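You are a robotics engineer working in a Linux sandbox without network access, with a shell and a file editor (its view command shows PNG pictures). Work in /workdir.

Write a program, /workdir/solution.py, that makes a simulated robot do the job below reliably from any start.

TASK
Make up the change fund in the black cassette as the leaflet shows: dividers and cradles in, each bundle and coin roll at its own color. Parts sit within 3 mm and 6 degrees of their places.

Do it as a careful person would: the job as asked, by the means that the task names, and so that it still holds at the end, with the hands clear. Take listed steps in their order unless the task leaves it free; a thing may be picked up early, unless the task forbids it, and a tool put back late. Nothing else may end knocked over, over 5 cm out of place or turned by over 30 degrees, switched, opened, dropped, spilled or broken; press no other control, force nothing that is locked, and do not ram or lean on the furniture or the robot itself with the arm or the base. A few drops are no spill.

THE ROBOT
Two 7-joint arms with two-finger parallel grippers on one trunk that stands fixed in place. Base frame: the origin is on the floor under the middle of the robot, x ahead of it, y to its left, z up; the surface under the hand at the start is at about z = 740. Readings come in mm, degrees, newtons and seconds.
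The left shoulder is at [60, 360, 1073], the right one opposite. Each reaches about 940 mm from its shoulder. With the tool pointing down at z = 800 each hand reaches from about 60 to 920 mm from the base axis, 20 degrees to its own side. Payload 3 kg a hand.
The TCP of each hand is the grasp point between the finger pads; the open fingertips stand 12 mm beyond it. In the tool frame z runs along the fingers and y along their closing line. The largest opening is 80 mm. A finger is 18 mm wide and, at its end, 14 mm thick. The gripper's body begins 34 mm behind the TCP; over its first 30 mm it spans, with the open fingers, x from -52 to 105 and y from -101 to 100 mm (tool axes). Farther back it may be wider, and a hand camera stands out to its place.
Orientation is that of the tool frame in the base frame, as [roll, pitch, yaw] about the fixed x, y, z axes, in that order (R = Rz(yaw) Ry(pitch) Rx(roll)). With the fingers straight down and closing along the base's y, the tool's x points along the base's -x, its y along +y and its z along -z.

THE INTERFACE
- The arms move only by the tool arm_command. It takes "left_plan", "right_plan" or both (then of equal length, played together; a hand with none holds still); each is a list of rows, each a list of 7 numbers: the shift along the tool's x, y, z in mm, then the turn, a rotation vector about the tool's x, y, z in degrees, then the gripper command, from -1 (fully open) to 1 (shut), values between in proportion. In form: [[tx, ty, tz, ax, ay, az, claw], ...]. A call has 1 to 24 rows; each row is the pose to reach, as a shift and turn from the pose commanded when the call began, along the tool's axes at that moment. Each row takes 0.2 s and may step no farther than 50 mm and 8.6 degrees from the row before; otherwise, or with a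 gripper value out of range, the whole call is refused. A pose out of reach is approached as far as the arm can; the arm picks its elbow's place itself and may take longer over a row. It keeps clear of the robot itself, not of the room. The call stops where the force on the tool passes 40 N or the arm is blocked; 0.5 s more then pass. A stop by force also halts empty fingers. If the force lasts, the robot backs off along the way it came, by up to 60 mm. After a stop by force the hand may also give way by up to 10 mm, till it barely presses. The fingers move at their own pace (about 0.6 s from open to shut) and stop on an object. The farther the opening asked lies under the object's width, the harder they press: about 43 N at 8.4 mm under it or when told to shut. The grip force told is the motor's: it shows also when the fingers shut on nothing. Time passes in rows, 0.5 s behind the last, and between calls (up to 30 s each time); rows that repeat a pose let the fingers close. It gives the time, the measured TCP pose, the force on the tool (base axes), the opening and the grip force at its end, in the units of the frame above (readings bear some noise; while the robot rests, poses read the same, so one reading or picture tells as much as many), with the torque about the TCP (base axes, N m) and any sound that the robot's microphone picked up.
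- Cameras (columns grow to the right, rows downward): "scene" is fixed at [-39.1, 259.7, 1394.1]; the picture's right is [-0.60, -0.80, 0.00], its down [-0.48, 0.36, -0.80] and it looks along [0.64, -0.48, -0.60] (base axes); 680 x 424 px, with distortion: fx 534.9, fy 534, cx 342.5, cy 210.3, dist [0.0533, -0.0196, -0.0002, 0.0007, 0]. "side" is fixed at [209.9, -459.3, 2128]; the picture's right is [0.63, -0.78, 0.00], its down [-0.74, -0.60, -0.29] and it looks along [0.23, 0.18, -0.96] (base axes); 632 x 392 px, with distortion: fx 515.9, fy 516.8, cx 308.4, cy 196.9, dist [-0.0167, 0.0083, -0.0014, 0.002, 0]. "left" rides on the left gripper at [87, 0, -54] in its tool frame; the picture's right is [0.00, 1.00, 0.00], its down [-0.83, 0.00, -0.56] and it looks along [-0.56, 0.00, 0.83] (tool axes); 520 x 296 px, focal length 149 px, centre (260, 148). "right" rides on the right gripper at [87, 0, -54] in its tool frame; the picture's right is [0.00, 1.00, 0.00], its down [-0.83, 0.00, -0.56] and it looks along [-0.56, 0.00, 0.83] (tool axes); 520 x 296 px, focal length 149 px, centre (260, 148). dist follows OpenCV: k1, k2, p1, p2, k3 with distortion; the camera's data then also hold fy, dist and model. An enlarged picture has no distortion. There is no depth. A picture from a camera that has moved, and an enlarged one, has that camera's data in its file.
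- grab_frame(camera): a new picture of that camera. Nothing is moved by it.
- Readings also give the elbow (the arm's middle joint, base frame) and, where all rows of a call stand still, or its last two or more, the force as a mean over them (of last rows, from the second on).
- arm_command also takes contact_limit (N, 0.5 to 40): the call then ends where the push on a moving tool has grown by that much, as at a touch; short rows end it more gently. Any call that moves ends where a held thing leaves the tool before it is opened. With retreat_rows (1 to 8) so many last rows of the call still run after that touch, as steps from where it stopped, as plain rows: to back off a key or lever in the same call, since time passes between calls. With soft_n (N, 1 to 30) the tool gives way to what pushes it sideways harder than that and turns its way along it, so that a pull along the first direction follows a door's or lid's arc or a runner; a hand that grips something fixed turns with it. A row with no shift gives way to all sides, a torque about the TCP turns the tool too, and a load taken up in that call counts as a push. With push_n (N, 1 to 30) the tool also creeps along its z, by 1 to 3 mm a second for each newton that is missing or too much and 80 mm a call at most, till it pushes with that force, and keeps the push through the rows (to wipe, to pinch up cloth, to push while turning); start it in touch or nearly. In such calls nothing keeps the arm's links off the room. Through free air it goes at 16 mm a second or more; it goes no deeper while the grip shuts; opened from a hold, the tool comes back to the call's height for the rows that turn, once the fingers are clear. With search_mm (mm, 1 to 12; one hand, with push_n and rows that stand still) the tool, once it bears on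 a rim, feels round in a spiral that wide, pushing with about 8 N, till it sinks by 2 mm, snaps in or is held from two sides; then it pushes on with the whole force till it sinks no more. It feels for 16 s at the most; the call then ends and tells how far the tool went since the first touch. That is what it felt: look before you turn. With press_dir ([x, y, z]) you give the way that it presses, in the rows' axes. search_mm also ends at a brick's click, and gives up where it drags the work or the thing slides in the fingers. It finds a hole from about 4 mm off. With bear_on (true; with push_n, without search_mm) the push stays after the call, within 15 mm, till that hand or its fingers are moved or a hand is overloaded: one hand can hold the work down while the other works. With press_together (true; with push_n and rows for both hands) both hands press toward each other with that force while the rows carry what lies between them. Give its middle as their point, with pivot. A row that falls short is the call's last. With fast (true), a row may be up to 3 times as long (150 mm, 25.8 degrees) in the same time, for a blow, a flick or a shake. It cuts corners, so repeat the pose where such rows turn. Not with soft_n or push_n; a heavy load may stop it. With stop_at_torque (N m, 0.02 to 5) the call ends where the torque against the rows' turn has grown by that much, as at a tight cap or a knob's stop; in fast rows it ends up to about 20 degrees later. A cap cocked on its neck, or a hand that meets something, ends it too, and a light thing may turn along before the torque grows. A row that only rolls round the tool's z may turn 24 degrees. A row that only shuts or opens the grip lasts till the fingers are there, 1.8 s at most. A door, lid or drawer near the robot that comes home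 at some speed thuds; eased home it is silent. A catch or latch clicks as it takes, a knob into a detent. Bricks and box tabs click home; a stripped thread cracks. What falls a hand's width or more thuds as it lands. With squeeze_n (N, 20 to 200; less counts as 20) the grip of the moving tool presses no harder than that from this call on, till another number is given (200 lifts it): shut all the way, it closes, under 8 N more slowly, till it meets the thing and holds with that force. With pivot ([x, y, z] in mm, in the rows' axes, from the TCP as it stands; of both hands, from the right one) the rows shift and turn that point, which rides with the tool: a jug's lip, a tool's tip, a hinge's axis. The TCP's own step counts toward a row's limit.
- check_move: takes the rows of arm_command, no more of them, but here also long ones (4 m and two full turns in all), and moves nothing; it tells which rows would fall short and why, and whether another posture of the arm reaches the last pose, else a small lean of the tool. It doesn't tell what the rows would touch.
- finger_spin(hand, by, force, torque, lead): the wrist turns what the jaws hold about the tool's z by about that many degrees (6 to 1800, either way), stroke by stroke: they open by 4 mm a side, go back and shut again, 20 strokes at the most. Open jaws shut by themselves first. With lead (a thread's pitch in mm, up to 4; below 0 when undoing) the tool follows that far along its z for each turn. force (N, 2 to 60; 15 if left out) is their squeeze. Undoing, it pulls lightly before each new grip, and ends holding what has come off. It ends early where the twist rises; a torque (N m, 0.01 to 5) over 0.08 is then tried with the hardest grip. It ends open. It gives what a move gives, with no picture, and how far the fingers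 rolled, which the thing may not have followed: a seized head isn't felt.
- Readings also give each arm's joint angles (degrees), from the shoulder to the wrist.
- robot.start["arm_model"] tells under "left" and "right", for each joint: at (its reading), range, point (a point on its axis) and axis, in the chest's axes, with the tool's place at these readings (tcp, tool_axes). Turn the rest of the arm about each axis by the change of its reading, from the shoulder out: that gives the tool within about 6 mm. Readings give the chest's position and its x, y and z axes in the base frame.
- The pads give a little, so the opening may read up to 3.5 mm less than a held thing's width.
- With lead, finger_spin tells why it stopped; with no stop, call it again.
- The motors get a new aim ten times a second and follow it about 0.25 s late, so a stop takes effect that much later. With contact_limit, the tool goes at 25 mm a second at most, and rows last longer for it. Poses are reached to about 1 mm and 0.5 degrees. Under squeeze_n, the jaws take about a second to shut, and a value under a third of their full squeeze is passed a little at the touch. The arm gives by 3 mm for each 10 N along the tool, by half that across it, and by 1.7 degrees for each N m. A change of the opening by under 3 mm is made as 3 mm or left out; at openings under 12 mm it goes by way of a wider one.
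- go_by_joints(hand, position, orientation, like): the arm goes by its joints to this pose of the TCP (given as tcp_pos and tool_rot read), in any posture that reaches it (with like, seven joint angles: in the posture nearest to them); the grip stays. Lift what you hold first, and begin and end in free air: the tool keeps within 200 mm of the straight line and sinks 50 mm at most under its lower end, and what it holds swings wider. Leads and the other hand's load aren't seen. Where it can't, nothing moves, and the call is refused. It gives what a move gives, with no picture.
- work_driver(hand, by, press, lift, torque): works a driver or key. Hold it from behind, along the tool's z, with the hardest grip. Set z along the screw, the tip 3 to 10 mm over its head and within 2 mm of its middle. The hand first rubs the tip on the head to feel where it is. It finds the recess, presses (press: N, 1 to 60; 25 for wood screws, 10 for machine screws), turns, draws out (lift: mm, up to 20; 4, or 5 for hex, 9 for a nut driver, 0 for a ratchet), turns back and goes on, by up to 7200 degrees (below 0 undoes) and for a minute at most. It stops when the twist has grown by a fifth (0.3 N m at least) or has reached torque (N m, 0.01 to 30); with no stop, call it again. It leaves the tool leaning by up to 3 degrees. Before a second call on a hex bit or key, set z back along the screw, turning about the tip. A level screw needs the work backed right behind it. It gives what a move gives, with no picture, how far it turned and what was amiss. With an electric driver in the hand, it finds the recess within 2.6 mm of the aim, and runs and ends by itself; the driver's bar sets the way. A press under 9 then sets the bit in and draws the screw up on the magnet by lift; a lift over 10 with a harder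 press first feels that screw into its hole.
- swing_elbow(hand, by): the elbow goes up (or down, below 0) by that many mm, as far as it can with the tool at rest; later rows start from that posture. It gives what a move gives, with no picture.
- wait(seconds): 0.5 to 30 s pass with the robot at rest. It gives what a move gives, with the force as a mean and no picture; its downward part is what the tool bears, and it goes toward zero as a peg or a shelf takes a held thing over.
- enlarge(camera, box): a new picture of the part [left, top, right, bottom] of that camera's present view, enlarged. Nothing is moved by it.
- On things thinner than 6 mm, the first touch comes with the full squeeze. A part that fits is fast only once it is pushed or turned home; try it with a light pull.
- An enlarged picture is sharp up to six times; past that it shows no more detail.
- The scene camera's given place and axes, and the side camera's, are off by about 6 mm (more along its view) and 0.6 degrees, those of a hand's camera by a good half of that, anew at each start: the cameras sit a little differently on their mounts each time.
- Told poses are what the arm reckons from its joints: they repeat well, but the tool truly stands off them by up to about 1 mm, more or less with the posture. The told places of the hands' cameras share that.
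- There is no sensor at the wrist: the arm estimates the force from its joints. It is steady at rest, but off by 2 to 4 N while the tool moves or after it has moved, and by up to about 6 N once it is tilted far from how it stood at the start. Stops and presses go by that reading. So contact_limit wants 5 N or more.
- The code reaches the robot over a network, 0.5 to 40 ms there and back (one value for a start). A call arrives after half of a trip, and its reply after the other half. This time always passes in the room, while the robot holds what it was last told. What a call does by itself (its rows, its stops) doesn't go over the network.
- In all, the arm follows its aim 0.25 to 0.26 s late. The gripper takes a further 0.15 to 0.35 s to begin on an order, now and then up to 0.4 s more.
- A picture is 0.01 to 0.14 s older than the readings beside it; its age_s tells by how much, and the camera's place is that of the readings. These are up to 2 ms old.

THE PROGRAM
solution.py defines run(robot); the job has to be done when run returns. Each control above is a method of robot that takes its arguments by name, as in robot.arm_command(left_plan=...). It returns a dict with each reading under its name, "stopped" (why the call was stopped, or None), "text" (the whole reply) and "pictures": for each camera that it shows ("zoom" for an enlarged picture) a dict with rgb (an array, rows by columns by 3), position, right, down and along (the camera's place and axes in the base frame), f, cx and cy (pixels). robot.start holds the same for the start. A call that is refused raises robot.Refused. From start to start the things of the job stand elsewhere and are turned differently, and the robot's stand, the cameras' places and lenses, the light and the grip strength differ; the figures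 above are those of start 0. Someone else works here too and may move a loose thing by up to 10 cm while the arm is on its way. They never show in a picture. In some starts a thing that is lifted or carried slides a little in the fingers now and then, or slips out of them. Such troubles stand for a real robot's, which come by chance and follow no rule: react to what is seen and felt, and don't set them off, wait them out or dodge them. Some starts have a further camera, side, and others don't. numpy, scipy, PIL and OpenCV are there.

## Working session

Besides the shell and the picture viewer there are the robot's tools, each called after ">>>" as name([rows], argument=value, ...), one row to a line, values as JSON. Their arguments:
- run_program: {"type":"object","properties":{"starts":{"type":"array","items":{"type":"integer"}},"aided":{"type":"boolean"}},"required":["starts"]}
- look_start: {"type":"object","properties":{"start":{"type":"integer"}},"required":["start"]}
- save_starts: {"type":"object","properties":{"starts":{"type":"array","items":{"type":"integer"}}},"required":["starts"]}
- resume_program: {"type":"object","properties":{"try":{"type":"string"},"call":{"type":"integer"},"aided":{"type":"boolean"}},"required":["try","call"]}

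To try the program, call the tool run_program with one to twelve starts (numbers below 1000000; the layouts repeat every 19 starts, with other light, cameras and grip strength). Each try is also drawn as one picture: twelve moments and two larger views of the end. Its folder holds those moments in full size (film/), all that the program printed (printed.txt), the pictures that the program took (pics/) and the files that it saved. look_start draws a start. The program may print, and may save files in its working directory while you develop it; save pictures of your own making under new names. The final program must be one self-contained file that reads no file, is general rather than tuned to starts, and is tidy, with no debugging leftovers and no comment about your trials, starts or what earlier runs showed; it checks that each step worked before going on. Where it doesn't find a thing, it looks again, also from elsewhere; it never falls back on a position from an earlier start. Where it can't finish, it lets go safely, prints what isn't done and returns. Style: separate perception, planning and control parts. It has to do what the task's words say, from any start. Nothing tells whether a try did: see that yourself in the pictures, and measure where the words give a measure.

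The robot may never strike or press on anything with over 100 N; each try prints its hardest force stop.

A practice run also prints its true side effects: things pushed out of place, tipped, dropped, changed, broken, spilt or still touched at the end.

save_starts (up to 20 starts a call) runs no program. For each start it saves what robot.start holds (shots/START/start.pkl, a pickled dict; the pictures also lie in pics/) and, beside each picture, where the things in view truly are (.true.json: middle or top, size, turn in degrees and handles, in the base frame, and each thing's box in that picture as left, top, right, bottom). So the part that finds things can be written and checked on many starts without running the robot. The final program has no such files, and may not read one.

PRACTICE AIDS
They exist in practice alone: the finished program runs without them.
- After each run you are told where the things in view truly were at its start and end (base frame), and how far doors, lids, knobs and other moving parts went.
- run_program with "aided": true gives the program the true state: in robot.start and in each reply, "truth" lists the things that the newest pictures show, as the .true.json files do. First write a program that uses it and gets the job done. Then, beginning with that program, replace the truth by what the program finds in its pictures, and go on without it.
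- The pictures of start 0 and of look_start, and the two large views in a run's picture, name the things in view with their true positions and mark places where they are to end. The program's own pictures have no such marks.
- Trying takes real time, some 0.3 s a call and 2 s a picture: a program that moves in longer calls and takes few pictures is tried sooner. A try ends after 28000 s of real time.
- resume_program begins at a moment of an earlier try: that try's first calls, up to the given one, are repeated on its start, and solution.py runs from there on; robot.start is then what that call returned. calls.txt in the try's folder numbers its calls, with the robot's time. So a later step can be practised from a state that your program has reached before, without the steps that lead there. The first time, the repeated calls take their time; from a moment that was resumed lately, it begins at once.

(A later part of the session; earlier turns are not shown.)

>>> run_program(starts=[1,2,4,7,9,10,11,12,13,14,16,17], aided=true)

```text
start 1: the program ran to its end; ended at 1613 s after 943 calls; force stops 0; side effects: none; picture: runs/015_start1/film.png
truly, at the start (base frame, mm): bill divider middle [526.0, 157.0, 767.0], turned -7.0 degrees; bill divider middle [530.0, 194.0, 767.0], turned -7.0 degrees; bill divider middle [535.0, 232.0, 767.0], turned -7.0 degrees; one dollar bundle middle [545.0, 308.0, 778.0], turned -7.0 degrees; five dollar bundle middle [554.0, 383.0, 778.0], turned -7.0 degrees; ten dollar bundle middle [540.0, 270.0, 778.0], turned -7.0 degrees; twenty dollar bundle middle [549.0, 345.0, 778.0], turned -7.0 degrees; red coin cradle middle [628.0, -309.0, 753.0], turned -77.0 degrees; penny roll middle [760.0, -312.0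, 755.0], turned -97.0 degrees; blue coin cradle middle [626.0, -225.0, 753.0], turned -76.0 degrees; nickel roll middle [746.0, -415.0, 756.0], turned -97.0 degrees; green coin cradle middle [544.0, -439.0, 753.0], turned -49.0 degrees; dime roll middle [766.0, -261.0, 754.0], turned -97.0 degrees; orange coin cradle middle [464.0, -231.0, 753.0], turned 129.0 degrees; quarter roll middle [753.0, -363.0, 757.0], turned -97.0 degrees; change fund cassette middle [625.0, -30.0, 761.0], turned -90.0 degrees
truly, at the end (base frame, mm): bill divider middle [626.0, 74.0, 770.0], turned 0.0 degrees; bill divider middle [625.0, 45.0, 770.0], turned 0.0 degrees; bill divider middle [626.0, 16.0, 770.0], turned 0.0 degrees; one dollar bundle middle [624.0, 88.0, 781.0], turned 0.0 degrees; five dollar bundle middle [624.0, 59.0, 781.0], turned 0.0 degrees; ten dollar bundle middle [624.0, 31.0, 781.0], turned 0.0 degrees; twenty dollar bundle middle [624.0, 3.0, 781.0], turned 0.0 degrees; red coin cradle middle [577.0, -57.0, 765.0], turned -90.0 degrees; penny roll middle [578.0, -57.0, 776.0], turned -90.0 degrees; blue coin cradle middle [577.0, -125.0, 765.0], turned -90.0 degrees; nickel roll middle [746.0, -415.0, 756.0], turned -97.0 degrees; green coin cradle middle [674.0, -57.0, 765.0], turned -90.0 degrees; dime roll middle [675.0, -57.0, 775.0], turned -90.0 degrees; orange coin cradle middle [674.0, -125.0, 765.0], turned 90.0 degrees; quarter roll middle [674.0, -124.0, 778.0], turned -90.0 degrees; bill rack middle [540.0, 270.0, 750.0], turned -7.0 degrees
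The blue cradle: it does not seem to sit right.
The blue cradle: it was not found.
The blue cradle: it was not found.
The blue cradle: it was not found.
The blue cradle: it was not found.
Not done: blue cradle, blue roll.

start 2: the program ran to its end; ended at 497 s after 393 calls; force stops 0; side effects: none; picture: runs/015_start2/film.png
truly, at the start (base frame, mm): bill divider middle [561.0, 120.0, 767.0], turned -10.0 degrees; bill divider middle [568.0, 158.0, 767.0], turned -10.0 degrees; bill divider middle [574.0, 195.0, 767.0], turned -10.0 degrees; one dollar bundle middle [587.0, 270.0, 778.0], turned -10.0 degrees; five dollar bundle middle [600.0, 345.0, 778.0], turned -10.0 degrees; ten dollar bundle middle [581.0, 233.0, 778.0], turned -10.0 degrees; twenty dollar bundle middle [594.0, 308.0, 778.0], turned -10.0 degrees; red coin cradle middle [587.0, -437.0, 753.0], turned -69.0 degrees; penny roll middle [742.0, -359.0, 755.0], turned -96.0 degrees; blue coin cradle middle [574.0, -268.0, 753.0], turned -97.0 degrees; nickel roll middle [731.0, -462.0, 756.0], turned -96.0 degrees; green coin cradle middle [473.0, -580.0, 753.0], turned -126.0 degrees; dime roll middle [747.0, -308.0, 754.0], turned -96.0 degrees; orange coin cradle middle [615.0, -336.0, 753.0], turned -80.0 degrees; quarter roll middle [736.0, -410.0, 757.0], turned -96.0 degrees; bill rack middle [581.0, 233.0, 750.0], turned -10.0 degrees
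truly, at the end (base frame, mm): bill divider middle [676.0, 24.0, 770.0], turned 0.0 degrees; bill divider middle [676.0, -5.0, 770.0], turned 0.0 degrees; bill divider middle [675.0, -34.0, 770.0], turned 0.0 degrees; one dollar bundle middle [675.0, 39.0, 781.0], turned 0.0 degrees; five dollar bundle middle [676.0, 10.0, 781.0], turned 0.0 degrees; ten dollar bundle middle [675.0, -48.0, 781.0], turned 0.0 degrees; twenty dollar bundle middle [675.0, -19.0, 781.0], turned 0.0 degrees; red coin cradle middle [627.0, -107.0, 765.0], turned -90.0 degrees; penny roll middle [628.0, -106.0, 776.0], turned -90.0 degrees; blue coin cradle middle [627.0, -175.0, 765.0], turned -90.0 degrees; nickel roll middle [628.0, -176.0, 777.0], turned -90.0 degrees; green coin cradle middle [724.0, -106.0, 765.0], turned -90.0 degrees; dime roll middle [725.0, -106.0, 775.0], turned -90.0 degrees; orange coin cradle middle [724.0, -174.0, 765.0], turned -90.0 degrees; quarter roll middle [725.0, -174.0, 778.0], turned -90.0 degrees; bill rack middle [581.0, 233.0, 750.0], turned -10.0 degrees
The change fund is made up.

start 4: the program ran to its end; ended at 536 s after 417 calls; force stops 0; side effects: none; picture: runs/015_start4/film.png
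truly, at the start (base frame, mm): bill divider middle [671.0, 152.0, 767.0], turned -28.0 degrees; bill divider middle [688.0, 186.0, 767.0], turned -28.0 degrees; bill divider middle [706.0, 219.0, 767.0], turned -28.0 degrees; one dollar bundle middle [742.0, 286.0, 778.0], turned -28.0 degrees; five dollar bundle middle [777.0, 354.0, 778.0], turned -28.0 degrees; ten dollar bundle middle [724.0, 253.0, 778.0], turned -28.0 degrees; twenty dollar bundle middle [760.0, 320.0, 778.0], turned -28.0 degrees; red coin cradle middle [577.0, -455.0, 753.0], turned -93.0 degrees; penny roll middle [770.0, -388.0, 755.0], turned -103.0 degrees; blue coin cradle middle [441.0, -249.0, 753.0], turned 141.0 degrees; nickel roll middle [746.0, -489.0, 756.0], turned -103.0 degrees; green coin cradle middle [577.0, -573.0, 753.0], turned -123.0 degrees; dime roll middle [782.0, -338.0, 754.0], turned -103.0 degrees; orange coin cradle middle [586.0, -318.0, 753.0], turned -92.0 degrees; quarter roll middle [758.0, -437.0, 757.0], turned -103.0 degrees; change fund cassette middle [675.0, -80.0, 761.0], turned -90.0 degrees
truly, at the end (base frame, mm): bill divider middle [676.0, 24.0, 770.0], turned 0.0 degrees; bill divider middle [676.0, -34.0, 770.0], turned 0.0 degrees; bill divider middle [675.0, -5.0, 770.0], turned 0.0 degrees; one dollar bundle middle [675.0, 39.0, 781.0], turned 0.0 degrees; five dollar bundle middle [676.0, 9.0, 781.0], turned 0.0 degrees; ten dollar bundle middle [675.0, -19.0, 781.0], turned 0.0 degrees; twenty dollar bundle middle [674.0, -48.0, 781.0], turned 0.0 degrees; red coin cradle middle [627.0, -107.0, 765.0], turned -90.0 degrees; penny roll middle [628.0, -106.0, 776.0], turned -90.0 degrees; blue coin cradle middle [627.0, -175.0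, 765.0], turned 90.0 degrees; nickel roll middle [628.0, -175.0, 777.0], turned -90.0 degrees; green coin cradle middle [724.0, -106.0, 765.0], turned -90.0 degrees; dime roll middle [725.0, -106.0, 775.0], turned -90.0 degrees; orange coin cradle middle [724.0, -174.0, 765.0], turned -90.0 degrees; quarter roll middle [725.0, -174.0, 778.0], turned -90.0 degrees; coin roll rest middle [764.0, -414.0, 744.0], turned -103.0 degrees
The orange cradle: it is not where it was seen.
The change fund is made up.

start 7: the program ran to its end; ended at 503 s after 402 calls; force stops 0; side effects: none; picture: runs/015_start7/film.png
truly, at the start (base frame, mm): bill divider middle [664.0, 62.0, 767.0], turned -3.0 degrees; bill divider middle [666.0, 100.0, 767.0], turned -3.0 degrees; bill divider middle [668.0, 138.0, 767.0], turned -3.0 degrees; one dollar bundle middle [672.0, 213.0, 778.0], turned -3.0 degrees; five dollar bundle middle [676.0, 289.0, 778.0], turned -3.0 degrees; ten dollar bundle middle [670.0, 175.0, 778.0], turned -3.0 degrees; twenty dollar bundle middle [674.0, 251.0, 778.0], turned -3.0 degrees; red coin cradle middle [548.0, -463.0, 753.0], turned -99.0 degrees; penny roll middle [743.0, -420.0, 755.0], turned -82.0 degrees; blue coin cradle middle [561.0, -335.0, 753.0], turned -98.0 degrees; nickel roll middle [757.0, -522.0, 756.0], turned -82.0 degrees; green coin cradle middle [590.0, -582.0, 753.0], turned -61.0 degrees; dime roll middle [735.0, -369.0, 754.0], turned -82.0 degrees; orange coin cradle middle [620.0, -398.0, 753.0], turned -91.0 degrees; quarter roll middle [750.0, -470.0, 757.0], turned -82.0 degrees; bill rack middle [670.0, 175.0, 750.0], turned -3.0 degrees
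truly, at the end (base frame, mm): bill divider middle [676.0, -55.0, 770.0], turned 0.0 degrees; bill divider middle [676.0, -84.0, 770.0], turned 0.0 degrees; bill divider middle [675.0, -26.0, 770.0], turned 0.0 degrees; one dollar bundle middle [673.0, -12.0, 781.0], turned 0.0 degrees; five dollar bundle middle [675.0, -41.0, 781.0], turned 0.0 degrees; ten dollar bundle middle [675.0, -69.0, 781.0], turned 0.0 degrees; twenty dollar bundle middle [675.0, -98.0, 781.0], turned 0.0 degrees; red coin cradle middle [627.0, -157.0, 765.0], turned -90.0 degrees; penny roll middle [628.0, -157.0, 776.0], turned -90.0 degrees; blue coin cradle middle [627.0, -225.0, 765.0], turned -90.0 degrees; nickel roll middle [628.0, -225.0, 777.0], turned -90.0 degrees; green coin cradle middle [724.0, -156.0, 765.0], turned -90.0 degrees; dime roll middle [725.0, -156.0, 775.0], turned -90.0 degrees; orange coin cradle middle [724.0, -225.0, 765.0], turned -90.0 degrees; quarter roll middle [725.0, -225.0, 778.0], turned -90.0 degrees; coin roll rest middle [746.0, -446.0, 744.0], turned -82.0 degrees
The change fund is made up.

start 9: the program ran to its end; ended at 477 s after 385 calls; force stops 0; side effects: none; picture: runs/015_start9/film.png
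truly, at the start (base frame, mm): bill divider middle [524.0, 7.0, 767.0], turned 3.0 degrees; bill divider middle [522.0, 45.0, 767.0], turned 3.0 degrees; bill divider middle [520.0, 83.0, 767.0], turned 3.0 degrees; one dollar bundle middle [516.0, 159.0, 778.0], turned 3.0 degrees; five dollar bundle middle [512.0, 235.0, 778.0], turned 3.0 degrees; ten dollar bundle middle [518.0, 121.0, 778.0], turned 3.0 degrees; twenty dollar bundle middle [514.0, 197.0, 778.0], turned 3.0 degrees; red coin cradle middle [553.0, -532.0, 753.0], turned 130.0 degrees; penny roll middle [704.0, -433.0, 755.0], turned -86.0 degrees; blue coin cradle middle [560.0, -372.0, 753.0], turned -92.0 degrees; nickel roll middle [711.0, -536.0, 756.0], turned -86.0 degrees; green coin cradle middle [523.0, -663.0, 753.0], turned -7.0 degrees; dime roll middle [701.0, -381.0, 754.0], turned -86.0 degrees; orange coin cradle middle [453.0, -423.0, 753.0], turned 89.0 degrees; quarter roll middle [708.0, -484.0, 757.0], turned -86.0 degrees; bill rack middle [518.0, 121.0, 750.0], turned 3.0 degrees
truly, at the end (base frame, mm): bill divider middle [625.0, -105.0, 770.0], turned 0.0 degrees; bill divider middle [626.0, -134.0, 770.0], turned 0.0 degrees; bill divider middle [625.0, -75.0, 770.0], turned 0.0 degrees; one dollar bundle middle [624.0, -61.0, 781.0], turned 0.0 degrees; five dollar bundle middle [626.0, -90.0, 781.0], turned 0.0 degrees; ten dollar bundle middle [625.0, -119.0, 781.0], turned 0.0 degrees; twenty dollar bundle middle [625.0, -148.0, 781.0], turned 0.0 degrees; red coin cradle middle [577.0, -207.0, 765.0], turned 90.0 degrees; penny roll middle [578.0, -206.0, 776.0], turned -90.0 degrees; blue coin cradle middle [577.0, -274.0, 765.0], turned -90.0 degrees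; nickel roll middle [578.0, -274.0, 777.0], turned -90.0 degrees; green coin cradle middle [674.0, -206.0, 765.0], turned 90.0 degrees; dime roll middle [675.0, -206.0, 775.0], turned -90.0 degrees; orange coin cradle middle [674.0, -274.0, 765.0], turned 90.0 degrees; quarter roll middle [675.0, -273.0, 778.0], turned -90.0 degrees; coin roll rest middle [706.0, -460.0, 744.0], turned -86.0 degrees
The change fund is made up.

start 10: the program ran to its end; ended at 499 s after 390 calls; force stops 0; side effects: none; picture: runs/015_start10/film.png
truly, at the start (base frame, mm): bill divider middle [609.0, 128.0, 767.0], turned 9.0 degrees; bill divider middle [603.0, 166.0, 767.0], turned 9.0 degrees; bill divider middle [597.0, 203.0, 767.0], turned 9.0 degrees; one dollar bundle middle [586.0, 279.0, 778.0], turned 9.0 degrees; five dollar bundle middle [574.0, 354.0, 778.0], turned 9.0 degrees; ten dollar bundle middle [591.0, 241.0, 778.0], turned 9.0 degrees; twenty dollar bundle middle [580.0, 316.0, 778.0], turned 9.0 degrees; red coin cradle middle [661.0, -496.0, 753.0], turned -116.0 degrees; penny roll middle [789.0, -316.0, 755.0], turned -90.0 degrees; blue coin cradle middle [623.0, -292.0, 753.0], turned -98.0 degrees; nickel roll middle [789.0, -419.0, 756.0], turned -90.0 degrees; green coin cradle middle [531.0, -441.0, 753.0], turned 138.0 degrees; dime roll middle [789.0, -264.0, 754.0], turned -90.0 degrees; orange coin cradle middle [645.0, -414.0, 753.0], turned -77.0 degrees; quarter roll middle [789.0, -367.0, 757.0], turned -90.0 degrees; bill rack middle [591.0, 241.0, 750.0], turned 9.0 degrees
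truly, at the end (base frame, mm): bill divider middle [676.0, -5.0, 770.0], turned 0.0 degrees; bill divider middle [676.0, -33.0, 770.0], turned 0.0 degrees; bill divider middle [676.0, 24.0, 770.0], turned 0.0 degrees; one dollar bundle middle [675.0, 39.0, 781.0], turned 0.0 degrees; five dollar bundle middle [676.0, 11.0, 781.0], turned 0.0 degrees; ten dollar bundle middle [675.0, -19.0, 781.0], turned 0.0 degrees; twenty dollar bundle middle [675.0, -48.0, 781.0], turned 0.0 degrees; red coin cradle middle [627.0, -107.0, 765.0], turned -90.0 degrees; penny roll middle [628.0, -106.0, 776.0], turned -90.0 degrees; blue coin cradle middle [627.0, -175.0, 765.0], turned -90.0 degrees; nickel roll middle [628.0, -175.0, 777.0], turned -90.0 degrees; green coin cradle middle [724.0, -107.0, 765.0], turned 90.0 degrees; dime roll middle [724.0, -106.0, 775.0], turned -90.0 degrees; orange coin cradle middle [724.0, -175.0, 765.0], turned -90.0 degrees; quarter roll middle [724.0, -174.0, 778.0], turned -89.0 degrees; bill rack middle [591.0, 241.0, 750.0], turned 9.0 degrees
The change fund is made up.

start 11: the program ran to its end; ended at 1045 s after 753 calls; force stops 0; side effects: none; picture: runs/015_start11/film.png
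truly, at the start (base frame, mm): bill divider middle [653.0, 99.0, 767.0], turned -16.0 degrees; bill divider middle [664.0, 136.0, 767.0], turned -16.0 degrees; bill divider middle [674.0, 172.0, 767.0], turned -16.0 degrees; one dollar bundle middle [696.0, 245.0, 778.0], turned -16.0 degrees; five dollar bundle middle [717.0, 318.0, 778.0], turned -16.0 degrees; ten dollar bundle middle [685.0, 209.0, 778.0], turned -16.0 degrees; twenty dollar bundle middle [706.0, 282.0, 778.0], turned -16.0 degrees; red coin cradle middle [506.0, -492.0, 753.0], turned -58.0 degrees; penny roll middle [731.0, -401.0, 755.0], turned -113.0 degrees; blue coin cradle middle [535.0, -314.0, 753.0], turned -83.0 degrees; nickel roll middle [691.0, -496.0, 756.0], turned -113.0 degrees; green coin cradle middle [597.0, -620.0, 753.0], turned 50.0 degrees; dime roll middle [750.0, -353.0, 754.0], turned -113.0 degrees; orange coin cradle middle [382.0, -360.0, 753.0], turned 109.0 degrees; quarter roll middle [711.0, -448.0, 757.0], turned -113.0 degrees; bill rack middle [685.0, 209.0, 750.0], turned -16.0 degrees
truly, at the end (base frame, mm): bill divider middle [625.0, -55.0, 770.0], turned 0.0 degrees; bill divider middle [626.0, -26.0, 770.0], turned 0.0 degrees; bill divider middle [625.0, -84.0, 770.0], turned 0.0 degrees; one dollar bundle middle [627.0, -11.0, 781.0], turned 0.0 degrees; five dollar bundle middle [624.0, -40.0, 781.0], turned 0.0 degrees; ten dollar bundle middle [625.0, -70.0, 781.0], turned 0.0 degrees; twenty dollar bundle middle [625.0, -98.0, 781.0], turned 0.0 degrees; red coin cradle middle [577.0, -157.0, 765.0], turned -90.0 degrees; penny roll middle [578.0, -157.0, 776.0], turned -90.0 degrees; blue coin cradle middle [577.0, -225.0, 765.0],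 turned -90.0 degrees; nickel roll middle [578.0, -225.0, 777.0], turned -90.0 degrees; green coin cradle middle [674.0, -156.0, 765.0], turned 90.0 degrees; dime roll middle [675.0, -156.0, 775.0], turned -90.0 degrees; orange coin cradle middle [674.0, -225.0, 765.0], turned 90.0 degrees; quarter roll middle [674.0, -224.0, 778.0], turned -90.0 degrees; coin roll rest middle [720.0, -426.0, 744.0], turned -113.0 degrees
The divider: the fingers missed it.
The divider: the fingers missed it.
The divider: the fingers missed it.
The orange cradle: it slipped out of the fingers.
The blue cradle: it slipped out of the fingers.
The blue bundle: it slipped out of the fingers.
The change fund is made up.

start 12: the program ran to its end; ended at 646 s after 494 calls; force stops 0; side effects: none; picture: runs/015_start12/film.png
truly, at the start (base frame, mm): bill divider middle [620.0, 49.0, 767.0], turned -15.0 degrees; bill divider middle [630.0, 86.0, 767.0], turned -15.0 degrees; bill divider middle [640.0, 122.0, 767.0], turned -15.0 degrees; one dollar bundle middle [659.0, 196.0, 778.0], turned -15.0 degrees; five dollar bundle middle [679.0, 269.0, 778.0], turned -15.0 degrees; ten dollar bundle middle [650.0, 159.0, 778.0], turned -15.0 degrees; twenty dollar bundle middle [669.0, 232.0, 778.0], turned -15.0 degrees; red coin cradle middle [431.0, -426.0, 753.0], turned 56.0 degrees; penny roll middle [724.0, -484.0, 755.0], turned -101.0 degrees; blue coin cradle middle [576.0, -377.0, 753.0], turned -93.0 degrees; nickel roll middle [703.0, -586.0, 756.0], turned -101.0 degrees; green coin cradle middle [368.0, -596.0, 753.0], turned -153.0 degrees; dime roll middle [734.0, -434.0, 754.0], turned -101.0 degrees; orange coin cradle middle [592.0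, -463.0, 753.0], turned -69.0 degrees; quarter roll middle [714.0, -534.0, 757.0], turned -101.0 degrees; change fund cassette middle [625.0, -180.0, 761.0], turned -90.0 degrees
truly, at the end (base frame, mm): bill divider middle [626.0, -134.0, 770.0], turned 0.0 degrees; bill divider middle [626.0, -76.0, 770.0], turned 0.0 degrees; bill divider middle [626.0, -105.0, 770.0], turned 0.0 degrees; one dollar bundle middle [627.0, -60.0, 781.0], turned 0.0 degrees; five dollar bundle middle [624.0, -89.0, 781.0], turned 0.0 degrees; ten dollar bundle middle [625.0, -120.0, 781.0], turned 0.0 degrees; twenty dollar bundle middle [625.0, -148.0, 781.0], turned 0.0 degrees; red coin cradle middle [577.0, -206.0, 765.0], turned 90.0 degrees; penny roll middle [578.0, -206.0, 776.0], turned -90.0 degrees; blue coin cradle middle [577.0, -275.0, 765.0], turned -90.0 degrees; nickel roll middle [578.0, -275.0, 777.0], turned -90.0 degrees; green coin cradle middle [674.0, -206.0, 765.0], turned -90.0 degrees; dime roll middle [675.0, -207.0, 775.0], turned -90.0 degrees; orange coin cradle middle [674.0, -275.0, 765.0], turned -90.0 degrees; quarter roll middle [674.0, -274.0, 778.0], turned -90.0 degrees; coin roll rest middle [718.0, -510.0, 744.0], turned -101.0 degrees
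The divider: it slipped out of the fingers.
The red cradle: it slipped out of the fingers.
The yellow bundle: it slipped out of the fingers.
The change fund is made up.

start 13: the program ran to its end; ended at 2252 s after 1669 calls; force stops 1, the hardest at 40 N; side effects: none; picture: runs/015_start13/film.png
truly, at the start (base frame, mm): bill divider middle [589.0, 123.0, 767.0], turned -11.0 degrees; bill divider middle [666.0, 74.0, 762.0], turned 0.0 degrees; bill divider middle [603.0, 198.0, 767.0], turned -11.0 degrees; one dollar bundle middle [617.0, 273.0, 778.0], turned -11.0 degrees; five dollar bundle middle [632.0, 347.0, 778.0], turned -11.0 degrees; ten dollar bundle middle [610.0, 235.0, 778.0], turned -11.0 degrees; twenty dollar bundle middle [624.0, 310.0, 778.0], turned -11.0 degrees; red coin cradle middle [426.0, -321.0, 753.0], turned -154.0 degrees; penny roll middle [799.0, -350.0, 755.0], turned -94.0 degrees; blue coin cradle middle [497.0, -220.0, 753.0], turned 107.0 degrees; nickel roll middle [792.0, -453.0, 756.0], turned -94.0 degrees; green coin cradle middle [610.0, -476.0, 753.0], turned 143.0 degrees; dime roll middle [802.0, -298.0, 754.0], turned -94.0 degrees; orange coin cradle middle [543.0, -311.0, 753.0], turned -59.0 degrees; quarter roll middle [796.0, -401.0, 757.0], turned -94.0 degrees; bill rack middle [610.0, 235.0, 750.0], turned -11.0 degrees
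truly, at the end (base frame, mm): bill divider middle [675.0, -5.0, 770.0], turned 0.0 degrees; bill divider middle [666.0, 74.0, 762.0], turned 0.0 degrees; bill divider middle [675.0, -34.0, 770.0], turned 0.0 degrees; one dollar bundle middle [617.0, 273.0, 778.0], turned -11.0 degrees; five dollar bundle middle [632.0, 347.0, 778.0], turned -11.0 degrees; ten dollar bundle middle [610.0, 235.0, 778.0], turned -11.0 degrees; twenty dollar bundle middle [624.0, 310.0, 778.0], turned -11.0 degrees; red coin cradle middle [627.0, -107.0, 765.0], turned -90.0 degrees; penny roll middle [628.0, -107.0, 776.0], turned -90.0 degrees; blue coin cradle middle [627.0, -175.0, 765.0], turned 90.0 degrees; nickel roll middle [628.0, -175.0, 777.0], turned -90.0 degrees; green coin cradle middle [724.0, -107.0, 765.0], turned 90.0 degrees; dime roll middle [725.0, -106.0, 775.0], turned -90.0 degrees; orange coin cradle middle [724.0, -175.0, 765.0], turned -90.0 degrees; quarter roll middle [725.0, -175.0, 778.0], turned -90.0 degrees; bill rack middle [610.0, 235.0, 750.0], turned -11.0 degrees
The divider: the fingers missed it.
The divider: the fingers missed it.
The divider: the fingers missed it.
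The divider: the fingers missed it.
The divider: the fingers missed it.
The divider: the fingers missed it.
The divider: the fingers missed it.
The divider: the fingers missed it.
The divider: the fingers missed it.
The divider: the fingers missed it.
The divider: the fingers missed it.
The divider: the fingers missed it.
The divider: the fingers missed it.
The divider: the fingers missed it.
The divider: the fingers missed it.
The divider: the fingers missed it.
The divider: the fingers missed it.
The divider: the fingers missed it.
The divider: the fingers missed it.
The divider: the fingers missed it.
The divider: the fingers missed it.
The divider: the fingers missed it.
The divider: the fingers missed it.
The divider: the fingers missed it.
The divider: the fingers missed it.
The divider: the fingers missed it.
The divider: the fingers missed it.
The divider: the fingers missed it.
The divider: the fingers missed it.
The divider: the fingers missed it.
The divider: the fingers missed it.
The divider: the fingers missed it.
The divider: the fingers missed it.
The divider: the fingers missed it.
The divider: the fingers missed it.
The divider: the fingers missed it.
The divider: the fingers missed it.
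The divider: the fingers missed it.
The divider: the fingers missed it.
The divider: the fingers missed it.
Not done: divider, blue bundle, red bundle, yellow bundle, purple bundle.

start 14: the program ran to its end; ended at 6368 s after 3696 calls; force stops 0; side effects: none; picture: runs/015_start14/film.png
truly, at the start (base frame, mm): bill divider middle [728.0, 113.0, 767.0], turned 7.0 degrees; bill divider middle [723.0, 150.0, 767.0], turned 7.0 degrees; bill divider middle [718.0, 188.0, 767.0], turned 7.0 degrees; one dollar bundle middle [709.0, 263.0, 778.0], turned 7.0 degrees; five dollar bundle middle [699.0, 339.0, 778.0], turned 7.0 degrees; ten dollar bundle middle [713.0, 226.0, 778.0], turned 7.0 degrees; twenty dollar bundle middle [704.0, 301.0, 778.0], turned 7.0 degrees; red coin cradle middle [634.0, -447.0, 753.0], turned 94.0 degrees; penny roll middle [815.0, -318.0, 755.0], turned -95.0 degrees; blue coin cradle middle [546.0, -183.0, 753.0], turned -91.0 degrees; nickel roll middle [806.0, -421.0, 756.0], turned -95.0 degrees; green coin cradle middle [621.0, -550.0, 753.0], turned 104.0 degrees; dime roll middle [819.0, -266.0, 754.0], turned -95.0 degrees; orange coin cradle middle [592.0, -326.0, 753.0], turned -62.0 degrees; quarter roll middle [811.0, -368.0, 757.0], turned -95.0 degrees; bill rack middle [713.0, 226.0, 750.0], turned 7.0 degrees
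truly, at the end (base frame, mm): bill divider middle [726.0, 24.0, 770.0], turned 0.0 degrees; bill divider middle [725.0, -34.0, 770.0], turned 0.0 degrees; bill divider middle [726.0, -5.0, 770.0], turned 0.0 degrees; one dollar bundle middle [728.0, 38.0, 781.0], turned 0.0 degrees; five dollar bundle middle [727.0, 7.0, 781.0], turned 0.0 degrees; ten dollar bundle middle [728.0, -20.0, 781.0], turned 0.0 degrees; twenty dollar bundle middle [728.0, -49.0, 781.0], turned 0.0 degrees; red coin cradle middle [677.0, -106.0, 765.0], turned 90.0 degrees; penny roll middle [678.0, -106.0, 776.0], turned -90.0 degrees; blue coin cradle middle [676.0, -175.0, 765.0], turned -90.0 degrees; nickel roll middle [677.0, -174.0, 777.0], turned -90.0 degrees; green coin cradle middle [774.0, -107.0, 765.0], turned 90.0 degrees; dime roll middle [775.0, -106.0, 775.0], turned -90.0 degrees; orange coin cradle middle [774.0, -175.0, 765.0], turned -90.0 degrees; quarter roll middle [775.0, -175.0, 778.0], turned -90.0 degrees
he left arm was stopped on its way.
The yellow bundle: the left arm was stopped on its way.
The yellow bundle: the left arm was stopped on its way.
The yellow bundle: the left arm was stopped on its way.
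The yellow bundle: the left arm was stopped on its way.
The yellow bundle: the left arm was stopped on its way.
The purple bundle: the left arm was stopped on its way.
The purple bundle: the fingers missed it.
The purple bundle: the fingers missed it.
The purple bundle: the fingers missed it.
The purple bundle: the fingers missed it.
The purple bundle: the fingers missed it.
The purple bundle: the fingers missed it.
The purple bundle: the fingers missed it.
The purple bundle: the fingers missed it.
The purple bundle: the fingers missed it.
The blue bundle: the fingers missed it.
The blue bundle: the fingers missed it.
The blue bundle: the fingers missed it.
The blue bundle: the fingers missed it.
The blue bundle: the fingers missed it.
The blue bundle: the fingers missed it.
The blue bundle: the fingers missed it.
The blue bundle: the fingers missed it.
The blue bundle: the fingers missed it.
The blue bundle: the fingers missed it.
The red bundle: the fingers missed it.
The red bundle: the fingers missed it.
The red bundle: the fingers missed it.
The red bundle: the fingers missed it.
The red bundle: the fingers missed it.
The red bundle: the fingers missed it.
The red bundle: the fingers missed it.
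The red bundle: the fingers missed it.
The red bundle: the fingers missed it.
The red bundle: the fingers missed it.
The yellow bundle: the fingers missed it.
The yellow bundle: the fingers missed it.
The yellow bundle: the fingers missed it.
The yellow bundle: the fingers missed it.
The yellow bundle: the fingers missed it.
The yellow bundle: the fingers missed it.
The yellow bundle: the fingers missed it.
The yellow bundle: the fingers missed it.
The yellow bundle: the fingers missed it.
The yellow bundle: the fingers missed it.
The purple bundle: the fingers missed it.
The purple bundle: the fingers missed it.
The purple bundle: the fingers missed it.
The purple bundle: the fingers missed it.
The purple bundle: the fingers missed it.
The purple bundle: the fingers missed it.
The purple bundle: it is not where it was seen.
The purple bundle: the fingers missed it.
The purple bundle: the fingers missed it.
The purple bundle: it was not found.
Not done: orange cradle, green cradle, red cradle, orange roll, blue bundle, red bundle, yellow bundle, purple bundle.

start 16: the program ran to its end; ended at 641 s after 489 calls; force stops 0; side effects: none; picture: runs/015_start16/film.png
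truly, at the start (base frame, mm): bill divider middle [663.0, 58.0, 767.0], turned -11.0 degrees; bill divider middle [671.0, 95.0, 767.0], turned -11.0 degrees; bill divider middle [678.0, 132.0, 767.0], turned -11.0 degrees; one dollar bundle middle [692.0, 207.0, 778.0], turned -11.0 degrees; five dollar bundle middle [706.0, 282.0, 778.0], turned -11.0 degrees; ten dollar bundle middle [685.0, 170.0, 778.0], turned -11.0 degrees; twenty dollar bundle middle [699.0, 244.0, 778.0], turned -11.0 degrees; red coin cradle middle [585.0, -500.0, 753.0], turned 178.0 degrees; penny roll middle [757.0, -380.0, 755.0], turned -67.0 degrees; blue coin cradle middle [500.0, -288.0, 753.0], turned -95.0 degrees; nickel roll middle [798.0, -475.0, 756.0], turned -67.0 degrees; green coin cradle middle [560.0, -619.0, 753.0], turned -108.0 degrees; dime roll middle [737.0, -332.0, 754.0], turned -67.0 degrees; orange coin cradle middle [485.0, -407.0, 753.0], turned 117.0 degrees; quarter roll middle [777.0, -427.0, 757.0], turned -67.0 degrees; change fund cassette middle [675.0, -130.0, 761.0], turned -90.0 degrees
truly, at the end (base frame, mm): bill divider middle [676.0, -26.0, 770.0], turned 0.0 degrees; bill divider middle [675.0, -84.0, 770.0], turned 0.0 degrees; bill divider middle [676.0, -55.0, 770.0], turned 0.0 degrees; one dollar bundle middle [675.0, -12.0, 781.0], turned 0.0 degrees; five dollar bundle middle [675.0, -40.0, 781.0], turned 0.0 degrees; ten dollar bundle middle [675.0, -70.0, 781.0], turned 0.0 degrees; twenty dollar bundle middle [675.0, -98.0, 781.0], turned 0.0 degrees; red coin cradle middle [627.0, -157.0, 765.0], turned -90.0 degrees; penny roll middle [628.0, -156.0, 776.0], turned -90.0 degrees; blue coin cradle middle [627.0, -225.0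, 765.0], turned -90.0 degrees; nickel roll middle [628.0, -226.0, 777.0], turned -90.0 degrees; green coin cradle middle [724.0, -157.0, 765.0], turned -90.0 degrees; dime roll middle [724.0, -156.0, 775.0], turned -90.0 degrees; orange coin cradle middle [724.0, -225.0, 765.0], turned 90.0 degrees; quarter roll middle [725.0, -224.0, 778.0], turned -90.0 degrees; coin roll rest middle [768.0, -405.0, 744.0], turned -67.0 degrees
The divider: it slipped out of the fingers.
The orange cradle: it slipped out of the fingers.
The orange cradle: the right arm was stopped as it rose.
The green cradle: it slipped out of the fingers.
The change fund is made up.

start 17: the program ran to its end; ended at 533 s after 412 calls; force stops 0; side effects: none; picture: runs/015_start17/film.png
truly, at the start (base frame, mm): bill divider middle [635.0, 114.0, 767.0], turned 4.0 degrees; bill divider middle [632.0, 151.0, 767.0], turned 4.0 degrees; bill divider middle [630.0, 189.0, 767.0], turned 4.0 degrees; one dollar bundle middle [624.0, 265.0, 778.0], turned 4.0 degrees; five dollar bundle middle [619.0, 341.0, 778.0], turned 4.0 degrees; ten dollar bundle middle [627.0, 227.0, 778.0], turned 4.0 degrees; twenty dollar bundle middle [621.0, 303.0, 778.0], turned 4.0 degrees; red coin cradle middle [452.0, -431.0, 753.0], turned 72.0 degrees; penny roll middle [745.0, -365.0, 755.0], turned -94.0 degrees; blue coin cradle middle [456.0, -205.0, 753.0], turned 73.0 degrees; nickel roll middle [739.0, -469.0, 756.0], turned -94.0 degrees; green coin cradle middle [601.0, -526.0, 753.0], turned -157.0 degrees; dime roll middle [748.0, -314.0, 754.0], turned -94.0 degrees; orange coin cradle middle [605.0, -293.0, 753.0], turned -102.0 degrees; quarter roll middle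 [742.0, -416.0, 757.0], turned -94.0 degrees; change fund cassette middle [625.0, -80.0, 761.0], turned -90.0 degrees
truly, at the end (base frame, mm): bill divider middle [625.0, -5.0, 770.0], turned 0.0 degrees; bill divider middle [625.0, 24.0, 770.0], turned 0.0 degrees; bill divider middle [626.0, -34.0, 770.0], turned 0.0 degrees; one dollar bundle middle [625.0, 38.0, 781.0], turned 0.0 degrees; five dollar bundle middle [627.0, 10.0, 781.0], turned 0.0 degrees; ten dollar bundle middle [625.0, -19.0, 781.0], turned 0.0 degrees; twenty dollar bundle middle [625.0, -48.0, 781.0], turned 0.0 degrees; red coin cradle middle [577.0, -106.0, 765.0], turned 90.0 degrees; penny roll middle [578.0, -106.0, 776.0], turned -90.0 degrees; blue coin cradle middle [577.0, -175.0, 765.0], turned 90.0 degrees; nickel roll middle [578.0, -175.0, 777.0], turned -90.0 degrees; green coin cradle middle [674.0, -107.0, 765.0], turned -90.0 degrees; dime roll middle [675.0, -106.0, 775.0], turned -90.0 degrees; orange coin cradle middle [674.0, -175.0, 765.0], turned -90.0 degrees; quarter roll middle [675.0, -175.0, 778.0], turned -90.0 degrees; coin roll rest middle [743.0, -392.0, 744.0], turned -94.0 degrees
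The red cradle: it is not where it was seen.
The change fund is made up.
```

```bash
cd /workdir && ls runs/015_start2/film && python3 odd.py 015_start2 | head -30; grep -E "survey .*bundle|== .*bundle" runs/015_start2/log.txt | cut -c1-170
```

```text
00_0s.png
01_28s.png
02_58s.png
03_82s.png
04_106s.png
05_134s.png
06_172s.png
07_217s.png
08_271s.png
09_336s.png
10_422s.png
11_497s.png
##### runs/015_start2
   31.2 survey yellow bundle q=0.70 c=0.59 [593.1 307.4 777.8 0.2 0. -9.7] ERR [12.1 74.4 -0.2] yaw 0 tilt 0
   31.2 survey purple bundle None
   36.4 survey purple bundle q=0.59 c=0.60 [580.3 232. 778. 0. -0. -9.8] ERR [-13.7 -76. 0. ] yaw 0 tilt 0
   64.2 survey blue roll q=0.80 c=0.77 [720.7 -459.8 755.9 0. -0.1 -3.8] ERR [-10.3 2.2 -0.1] yaw -88 tilt 90
   64.2 survey green roll q=0.63 c=0.55 [741.8 -309.3 754.2 0. 0. -8.4] ERR [-5.2 -1.3 0.2] yaw 88 tilt 90
97.0 == divider
   118.1 astray [-0.53 -0.21 -4.29 0.04 -0.09 -0.2 ] F [-1.3 1.3 6.8]
253.4 == orange roll
   276.7 result orange roll [2.34 0.94]
276.7 == green roll
   292.4 in hand 0.54 [0.1 -0.4 -0.1 0. 0.5 -0.1] ERR [-0.1 -0.6 -0.8] yaw -90 tilt 93
410.8 == yellow bundle
   414.7 track yellow bundle q=0.76 c=0.61 [0.3 -0.6 0.1 -0.2 -0. -0.3] ERR [12.4 73.8 -0.1] yaw 0 tilt 0
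   426.9 in hand 0.82 [-0.1 -0.3 0.5 -0. 0.3 -0.1] ERR [93.6 -252.9 82. ] yaw 10 tilt 0
   438.1 track yellow bundle q=0.75 c=0.61 [-0.1 0.3 0.4 -0. -0.2 -0.1] ERR [93.8 -251.9 2.9] yaw 10 tilt 0
438.1 == purple bundle
   442.3 track purple bundle q=0.76 c=0.61 [0.3 0.2 -0.6 0.1 0.2 -0.1] ERR [-94.3 251.2 -3.6] yaw -10 tilt 0
   454.2 in hand 0.82 [0. -0.2 0.1 0. 0.1 -0.1] ERR [0.2 -29.3 78.9] yaw -0 tilt 0
   465.4 track purple bundle q=0.80 c=0.61 [0.2 0.2 0.2 -0. -0.2 0. ] ERR [-0.1 -28.8 -0.2] yaw -0 tilt 0
   483.8 track yellow bundle q=0.73 c=0.59 [-0.4 -0.1 -0.1 -0.5 0.1 0.1] ERR [-0.5 28.6 -1. ] yaw 0 tilt 0
   483.8 track purple bundle q=0.68 c=0.59 [-0.3 0.1 -0. -0.1 -0.1 -0. ] ERR [-0.2 -29.2 -0.9] yaw -0 tilt 0
  31.2 survey blue bundle q=0.92 s=0.92 c=0.98 e=268 [587.  270.5 776.5   0.9  -0.2  -9.8] ERR [-0.   0.5 -1.5] yaw 0 tilt 0
  31.2 survey red bundle q=0.88 s=0.88 c=0.97 e=195 [599.6 344.7 777.8   0.2   0.   -9.8] ERR [-0.4 -0.3 -0.2] yaw 0 tilt 0
  31.2 survey yellow bundle q=0.70 s=0.88 c=0.59 e=197 [593.1 307.4 777.8   0.2   0.   -9.7] ERR [12.1 74.4 -0.2] yaw 0 tilt 0
  31.2 survey purple bundle None 
  36.4 survey purple bundle q=0.59 s=0.73 c=0.60 e=40 [580.3 232.  778.    0.   -0.   -9.8] ERR [-13.7 -76.    0. ] yaw 0 tilt 0
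 352.4 == blue bundle
 383.7 == red bundle
 410.8 == yellow bundle
 438.1 == purple bundle
```

View /workdir/runs/015_start2/film.png

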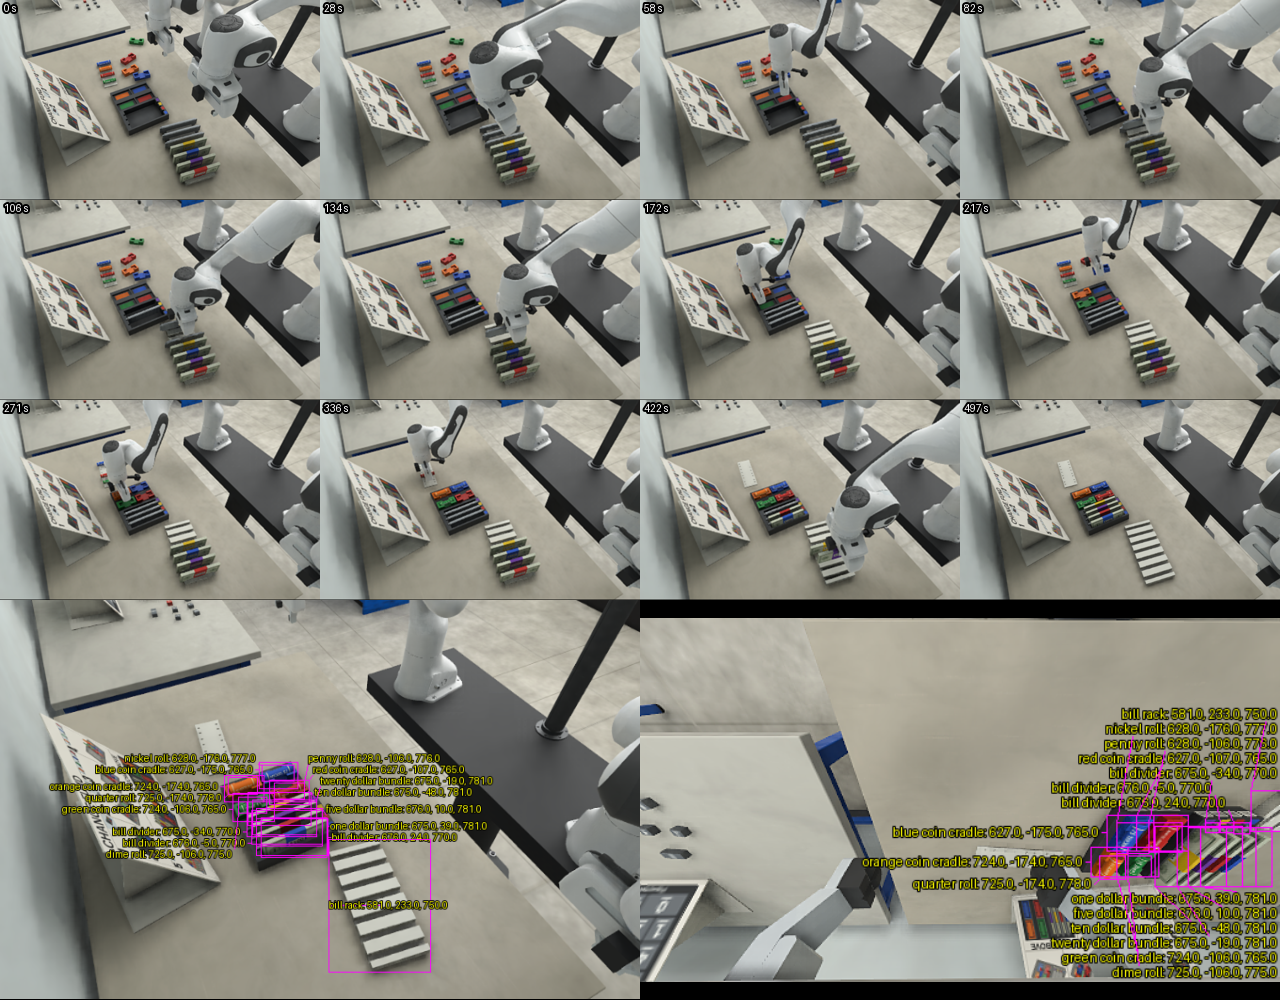

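```bash
cd /workdir && ls runs/015_start1 | head -20; python3 odd.py 015_start1/ 2>/dev/null | head -5; sed -i 's/glob.glob(f.runs\/{a}\*.)/glob.glob(f"runs\/{a}" if "start" in a else f"runs\/{a}*")/' odd.py; python3 odd.py 015_start1 | head -50; grep -E "calibrated|leaflet" runs/015_start1/log.txt
```

```text
calls.txt
cases.pkl
film
film.png
log.txt
pics
printed.txt
solution.py
##### runs/015_start1/calls.txt
##### runs/015_start1
   31.9 survey divider q=0.58 c=0.89 [525.5 155.9 767.1 0. 0. -7.1] ERR [-0.5 -1.1 0.1] yaw -0 tilt 0
   62.0 survey orange roll q=0.94 c=1.00 [748.8 -361.8 757.1 0. 0.2 -8.4] ERR [-4.2 1.2 0.1] yaw 89 tilt 90
   62.0 survey blue roll q=0.69 c=0.84 [580.3 -125.6 755.8 0. 0. -0.2] ERR [-165.7 289.4 -0.2] yaw -83 tilt 90
   62.0 survey green roll q=0.53 c=0.51 [762.1 -259.5 754. 0. 0.1 -6. ] ERR [-3.9 1.5 0. ] yaw -89 tilt 90
   68.8 survey green roll q=0.51 c=0.59 [767.5 -260.8 754.2 -0. -0.1 -10. ] ERR [1.5 0.2 0.2] yaw 87 tilt 90
   72.8 survey green roll None
   76.9 survey green roll None
222.7 == blue cradle
   246.1 SETBACK it does not seem to sit right
   257.7 track blue roll q=0.33 c=1.00 [0.6 0.8 -0.5 -3.5 0.9 0.2] ERR [-165.1 290.2 -0.6] yaw -83 tilt 90
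   257.7 way up [546, 247, 250, 247, 249, 247, 248]
   257.7 explored blue cradle q=0.80 c=1.00 [577.3 -125.1 764.5 1. -0.9 0. ] ERR [0.3 -0.1 -0.5] yaw -90 tilt 0
   257.7 way up [-63]
   257.7 explored blue roll q=0.35 c=1.00 [570.6 -125. 775.2 -44.9 3.8 178.3] ERR [-175.4 290. 19.2] yaw -85 tilt 90
   358.8 track blue cradle q=0.21 c=0.37 [9. 0.6 0. -1.3 -0.4 -0.1] ERR [171.7 -299.8 -12.1] yaw -86 tilt 0
   374.4 explored blue cradle None
   395.7 explored blue cradle None
   414.9 way up [72, -21, -31, 29, 29, 55, 64]
   414.9 way up [80, 27, 26, 29, 32, 44, 26]
   414.9 explored blue cradle q=0.66 c=0.93 [511.6 -78.6 816.9 -147.6 35.4 -59.4] ERR [-65.4 46.4 51.9] yaw 31 tilt 0
   436.3 track blue cradle q=0.13 c=0.14 [0.2 0.5 -0.2 -0.2 2.1 1.2] ERR [-65.2 46.8 51.8] yaw 30 tilt 0
   451.8 way up [91, 3, 20, 9, 20, 40, 43]
   451.8 way up [-21, -40, -7, 13, -6, 6]
   451.8 explored blue cradle q=0.63 c=1.00 [495.9 -131.2 809. -111.4 -35.8 -149.4] ERR [-81.1 -6.2 44. ] yaw -59 tilt 0
   472.2 track blue cradle q=0.15 c=0.28 [0.2 0.5 -0. -0.2 -1.1 -0.3] ERR [-80.9 -5.7 43.9] yaw -60 tilt 0
   489.7 way up [34, -17, -46, -73, -56, -25, -53]
   489.7 way up [19, -109, -100, -96, -91, -72, -82]
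   489.7 explored blue cradle q=0.53 c=1.00 [508.6 -171. 807.8 -55. -38.4 -124.6] ERR [-68.4 -46. 42.8] yaw -35 tilt 0
   509.6 way up [8, -42, -48, -111, -111, -125, -124]
   509.6 way up [8, -42, -48, -111, -111, -125, -124]
   509.6 explored blue cradle q=0.32 c=0.51 [748.3 -411.3 766.4 -92. 12.5 171.7] ERR [171.3 -286.3 1.4] yaw 82 tilt 0
   509.6 SETBACK it was not found
542.2 == blue cradle
   554.5 track blue roll q=0.30 c=1.00 [-0.1 0.2 0.3 5.1 0.7 0.8] ERR [-165.8 289.6 0.1] yaw -82 tilt 90
   554.5 way up [493, 240, 240, 240, 240, 240, 242]
   554.5 way up [493, 240, 240, 240, 240, 240, 242]
   554.5 explored blue cradle q=0.78 c=1.00 [577.1 -125.1 764.6 -0.8 0.6 -179.9] ERR [0.1 -0.1 -0.4] yaw -90 tilt 0
   554.5 way up [-32]
   554.5 way up [-19]
   554.5 explored blue roll q=0.41 c=1.00 [576.6 -125.6 776.2 157.1 2.6 178.6] ERR [-169.4 289.4 20.2] yaw -84 tilt 90
   657.3 track blue cradle q=0.10 c=0.14 [0.3 0.8 -1. -0.7 -0.6 -0.6] ERR [162.4 -293.2 -12.8] yaw 9 tilt 0
   672.9 explored blue cradle None
   694.4 explored blue cradle None
   714.5 way up [40, 1, 13, 55, 8, 26, 2]
   714.5 way up [58, 14, 23, 17, 27, 32, 35]
   714.5 explored blue cradle q=0.60 c=0.92 [500.3 -68.7 815.7 -53.6 33.5 -60.6] ERR [-76.7 56.3 50.7] yaw 29 tilt 0
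   736.7 track blue cradle q=0.10 c=0.12 [0.1 0.4 -0.3 0.4 0.4 0.1] ERR [-76.7 56.7 50.4] yaw 29 tilt 0
   753.0 way up [75, -23, -25, -24, -9, -26, -29]
   753.0 way up [54, -27, -37, 42, -4, -11, 12]
  24.3 calibrated [624.29 -30.29 739.25   0.04   0.09   0.06] [ 2.21 -0.6  -7.66  0.06  0.34  0.26]
  29.6 leaflet q=0.91 s=0.91 c=0.92 e=128 [823.1   2.5 742.5  -0.2  32.2   4.5]
  56.8 calibrated [625.32 -30.16 739.49  -0.    -0.05   0.3 ] [-2.09 -0.49  1.42  0.27  0.44  0.22]
```

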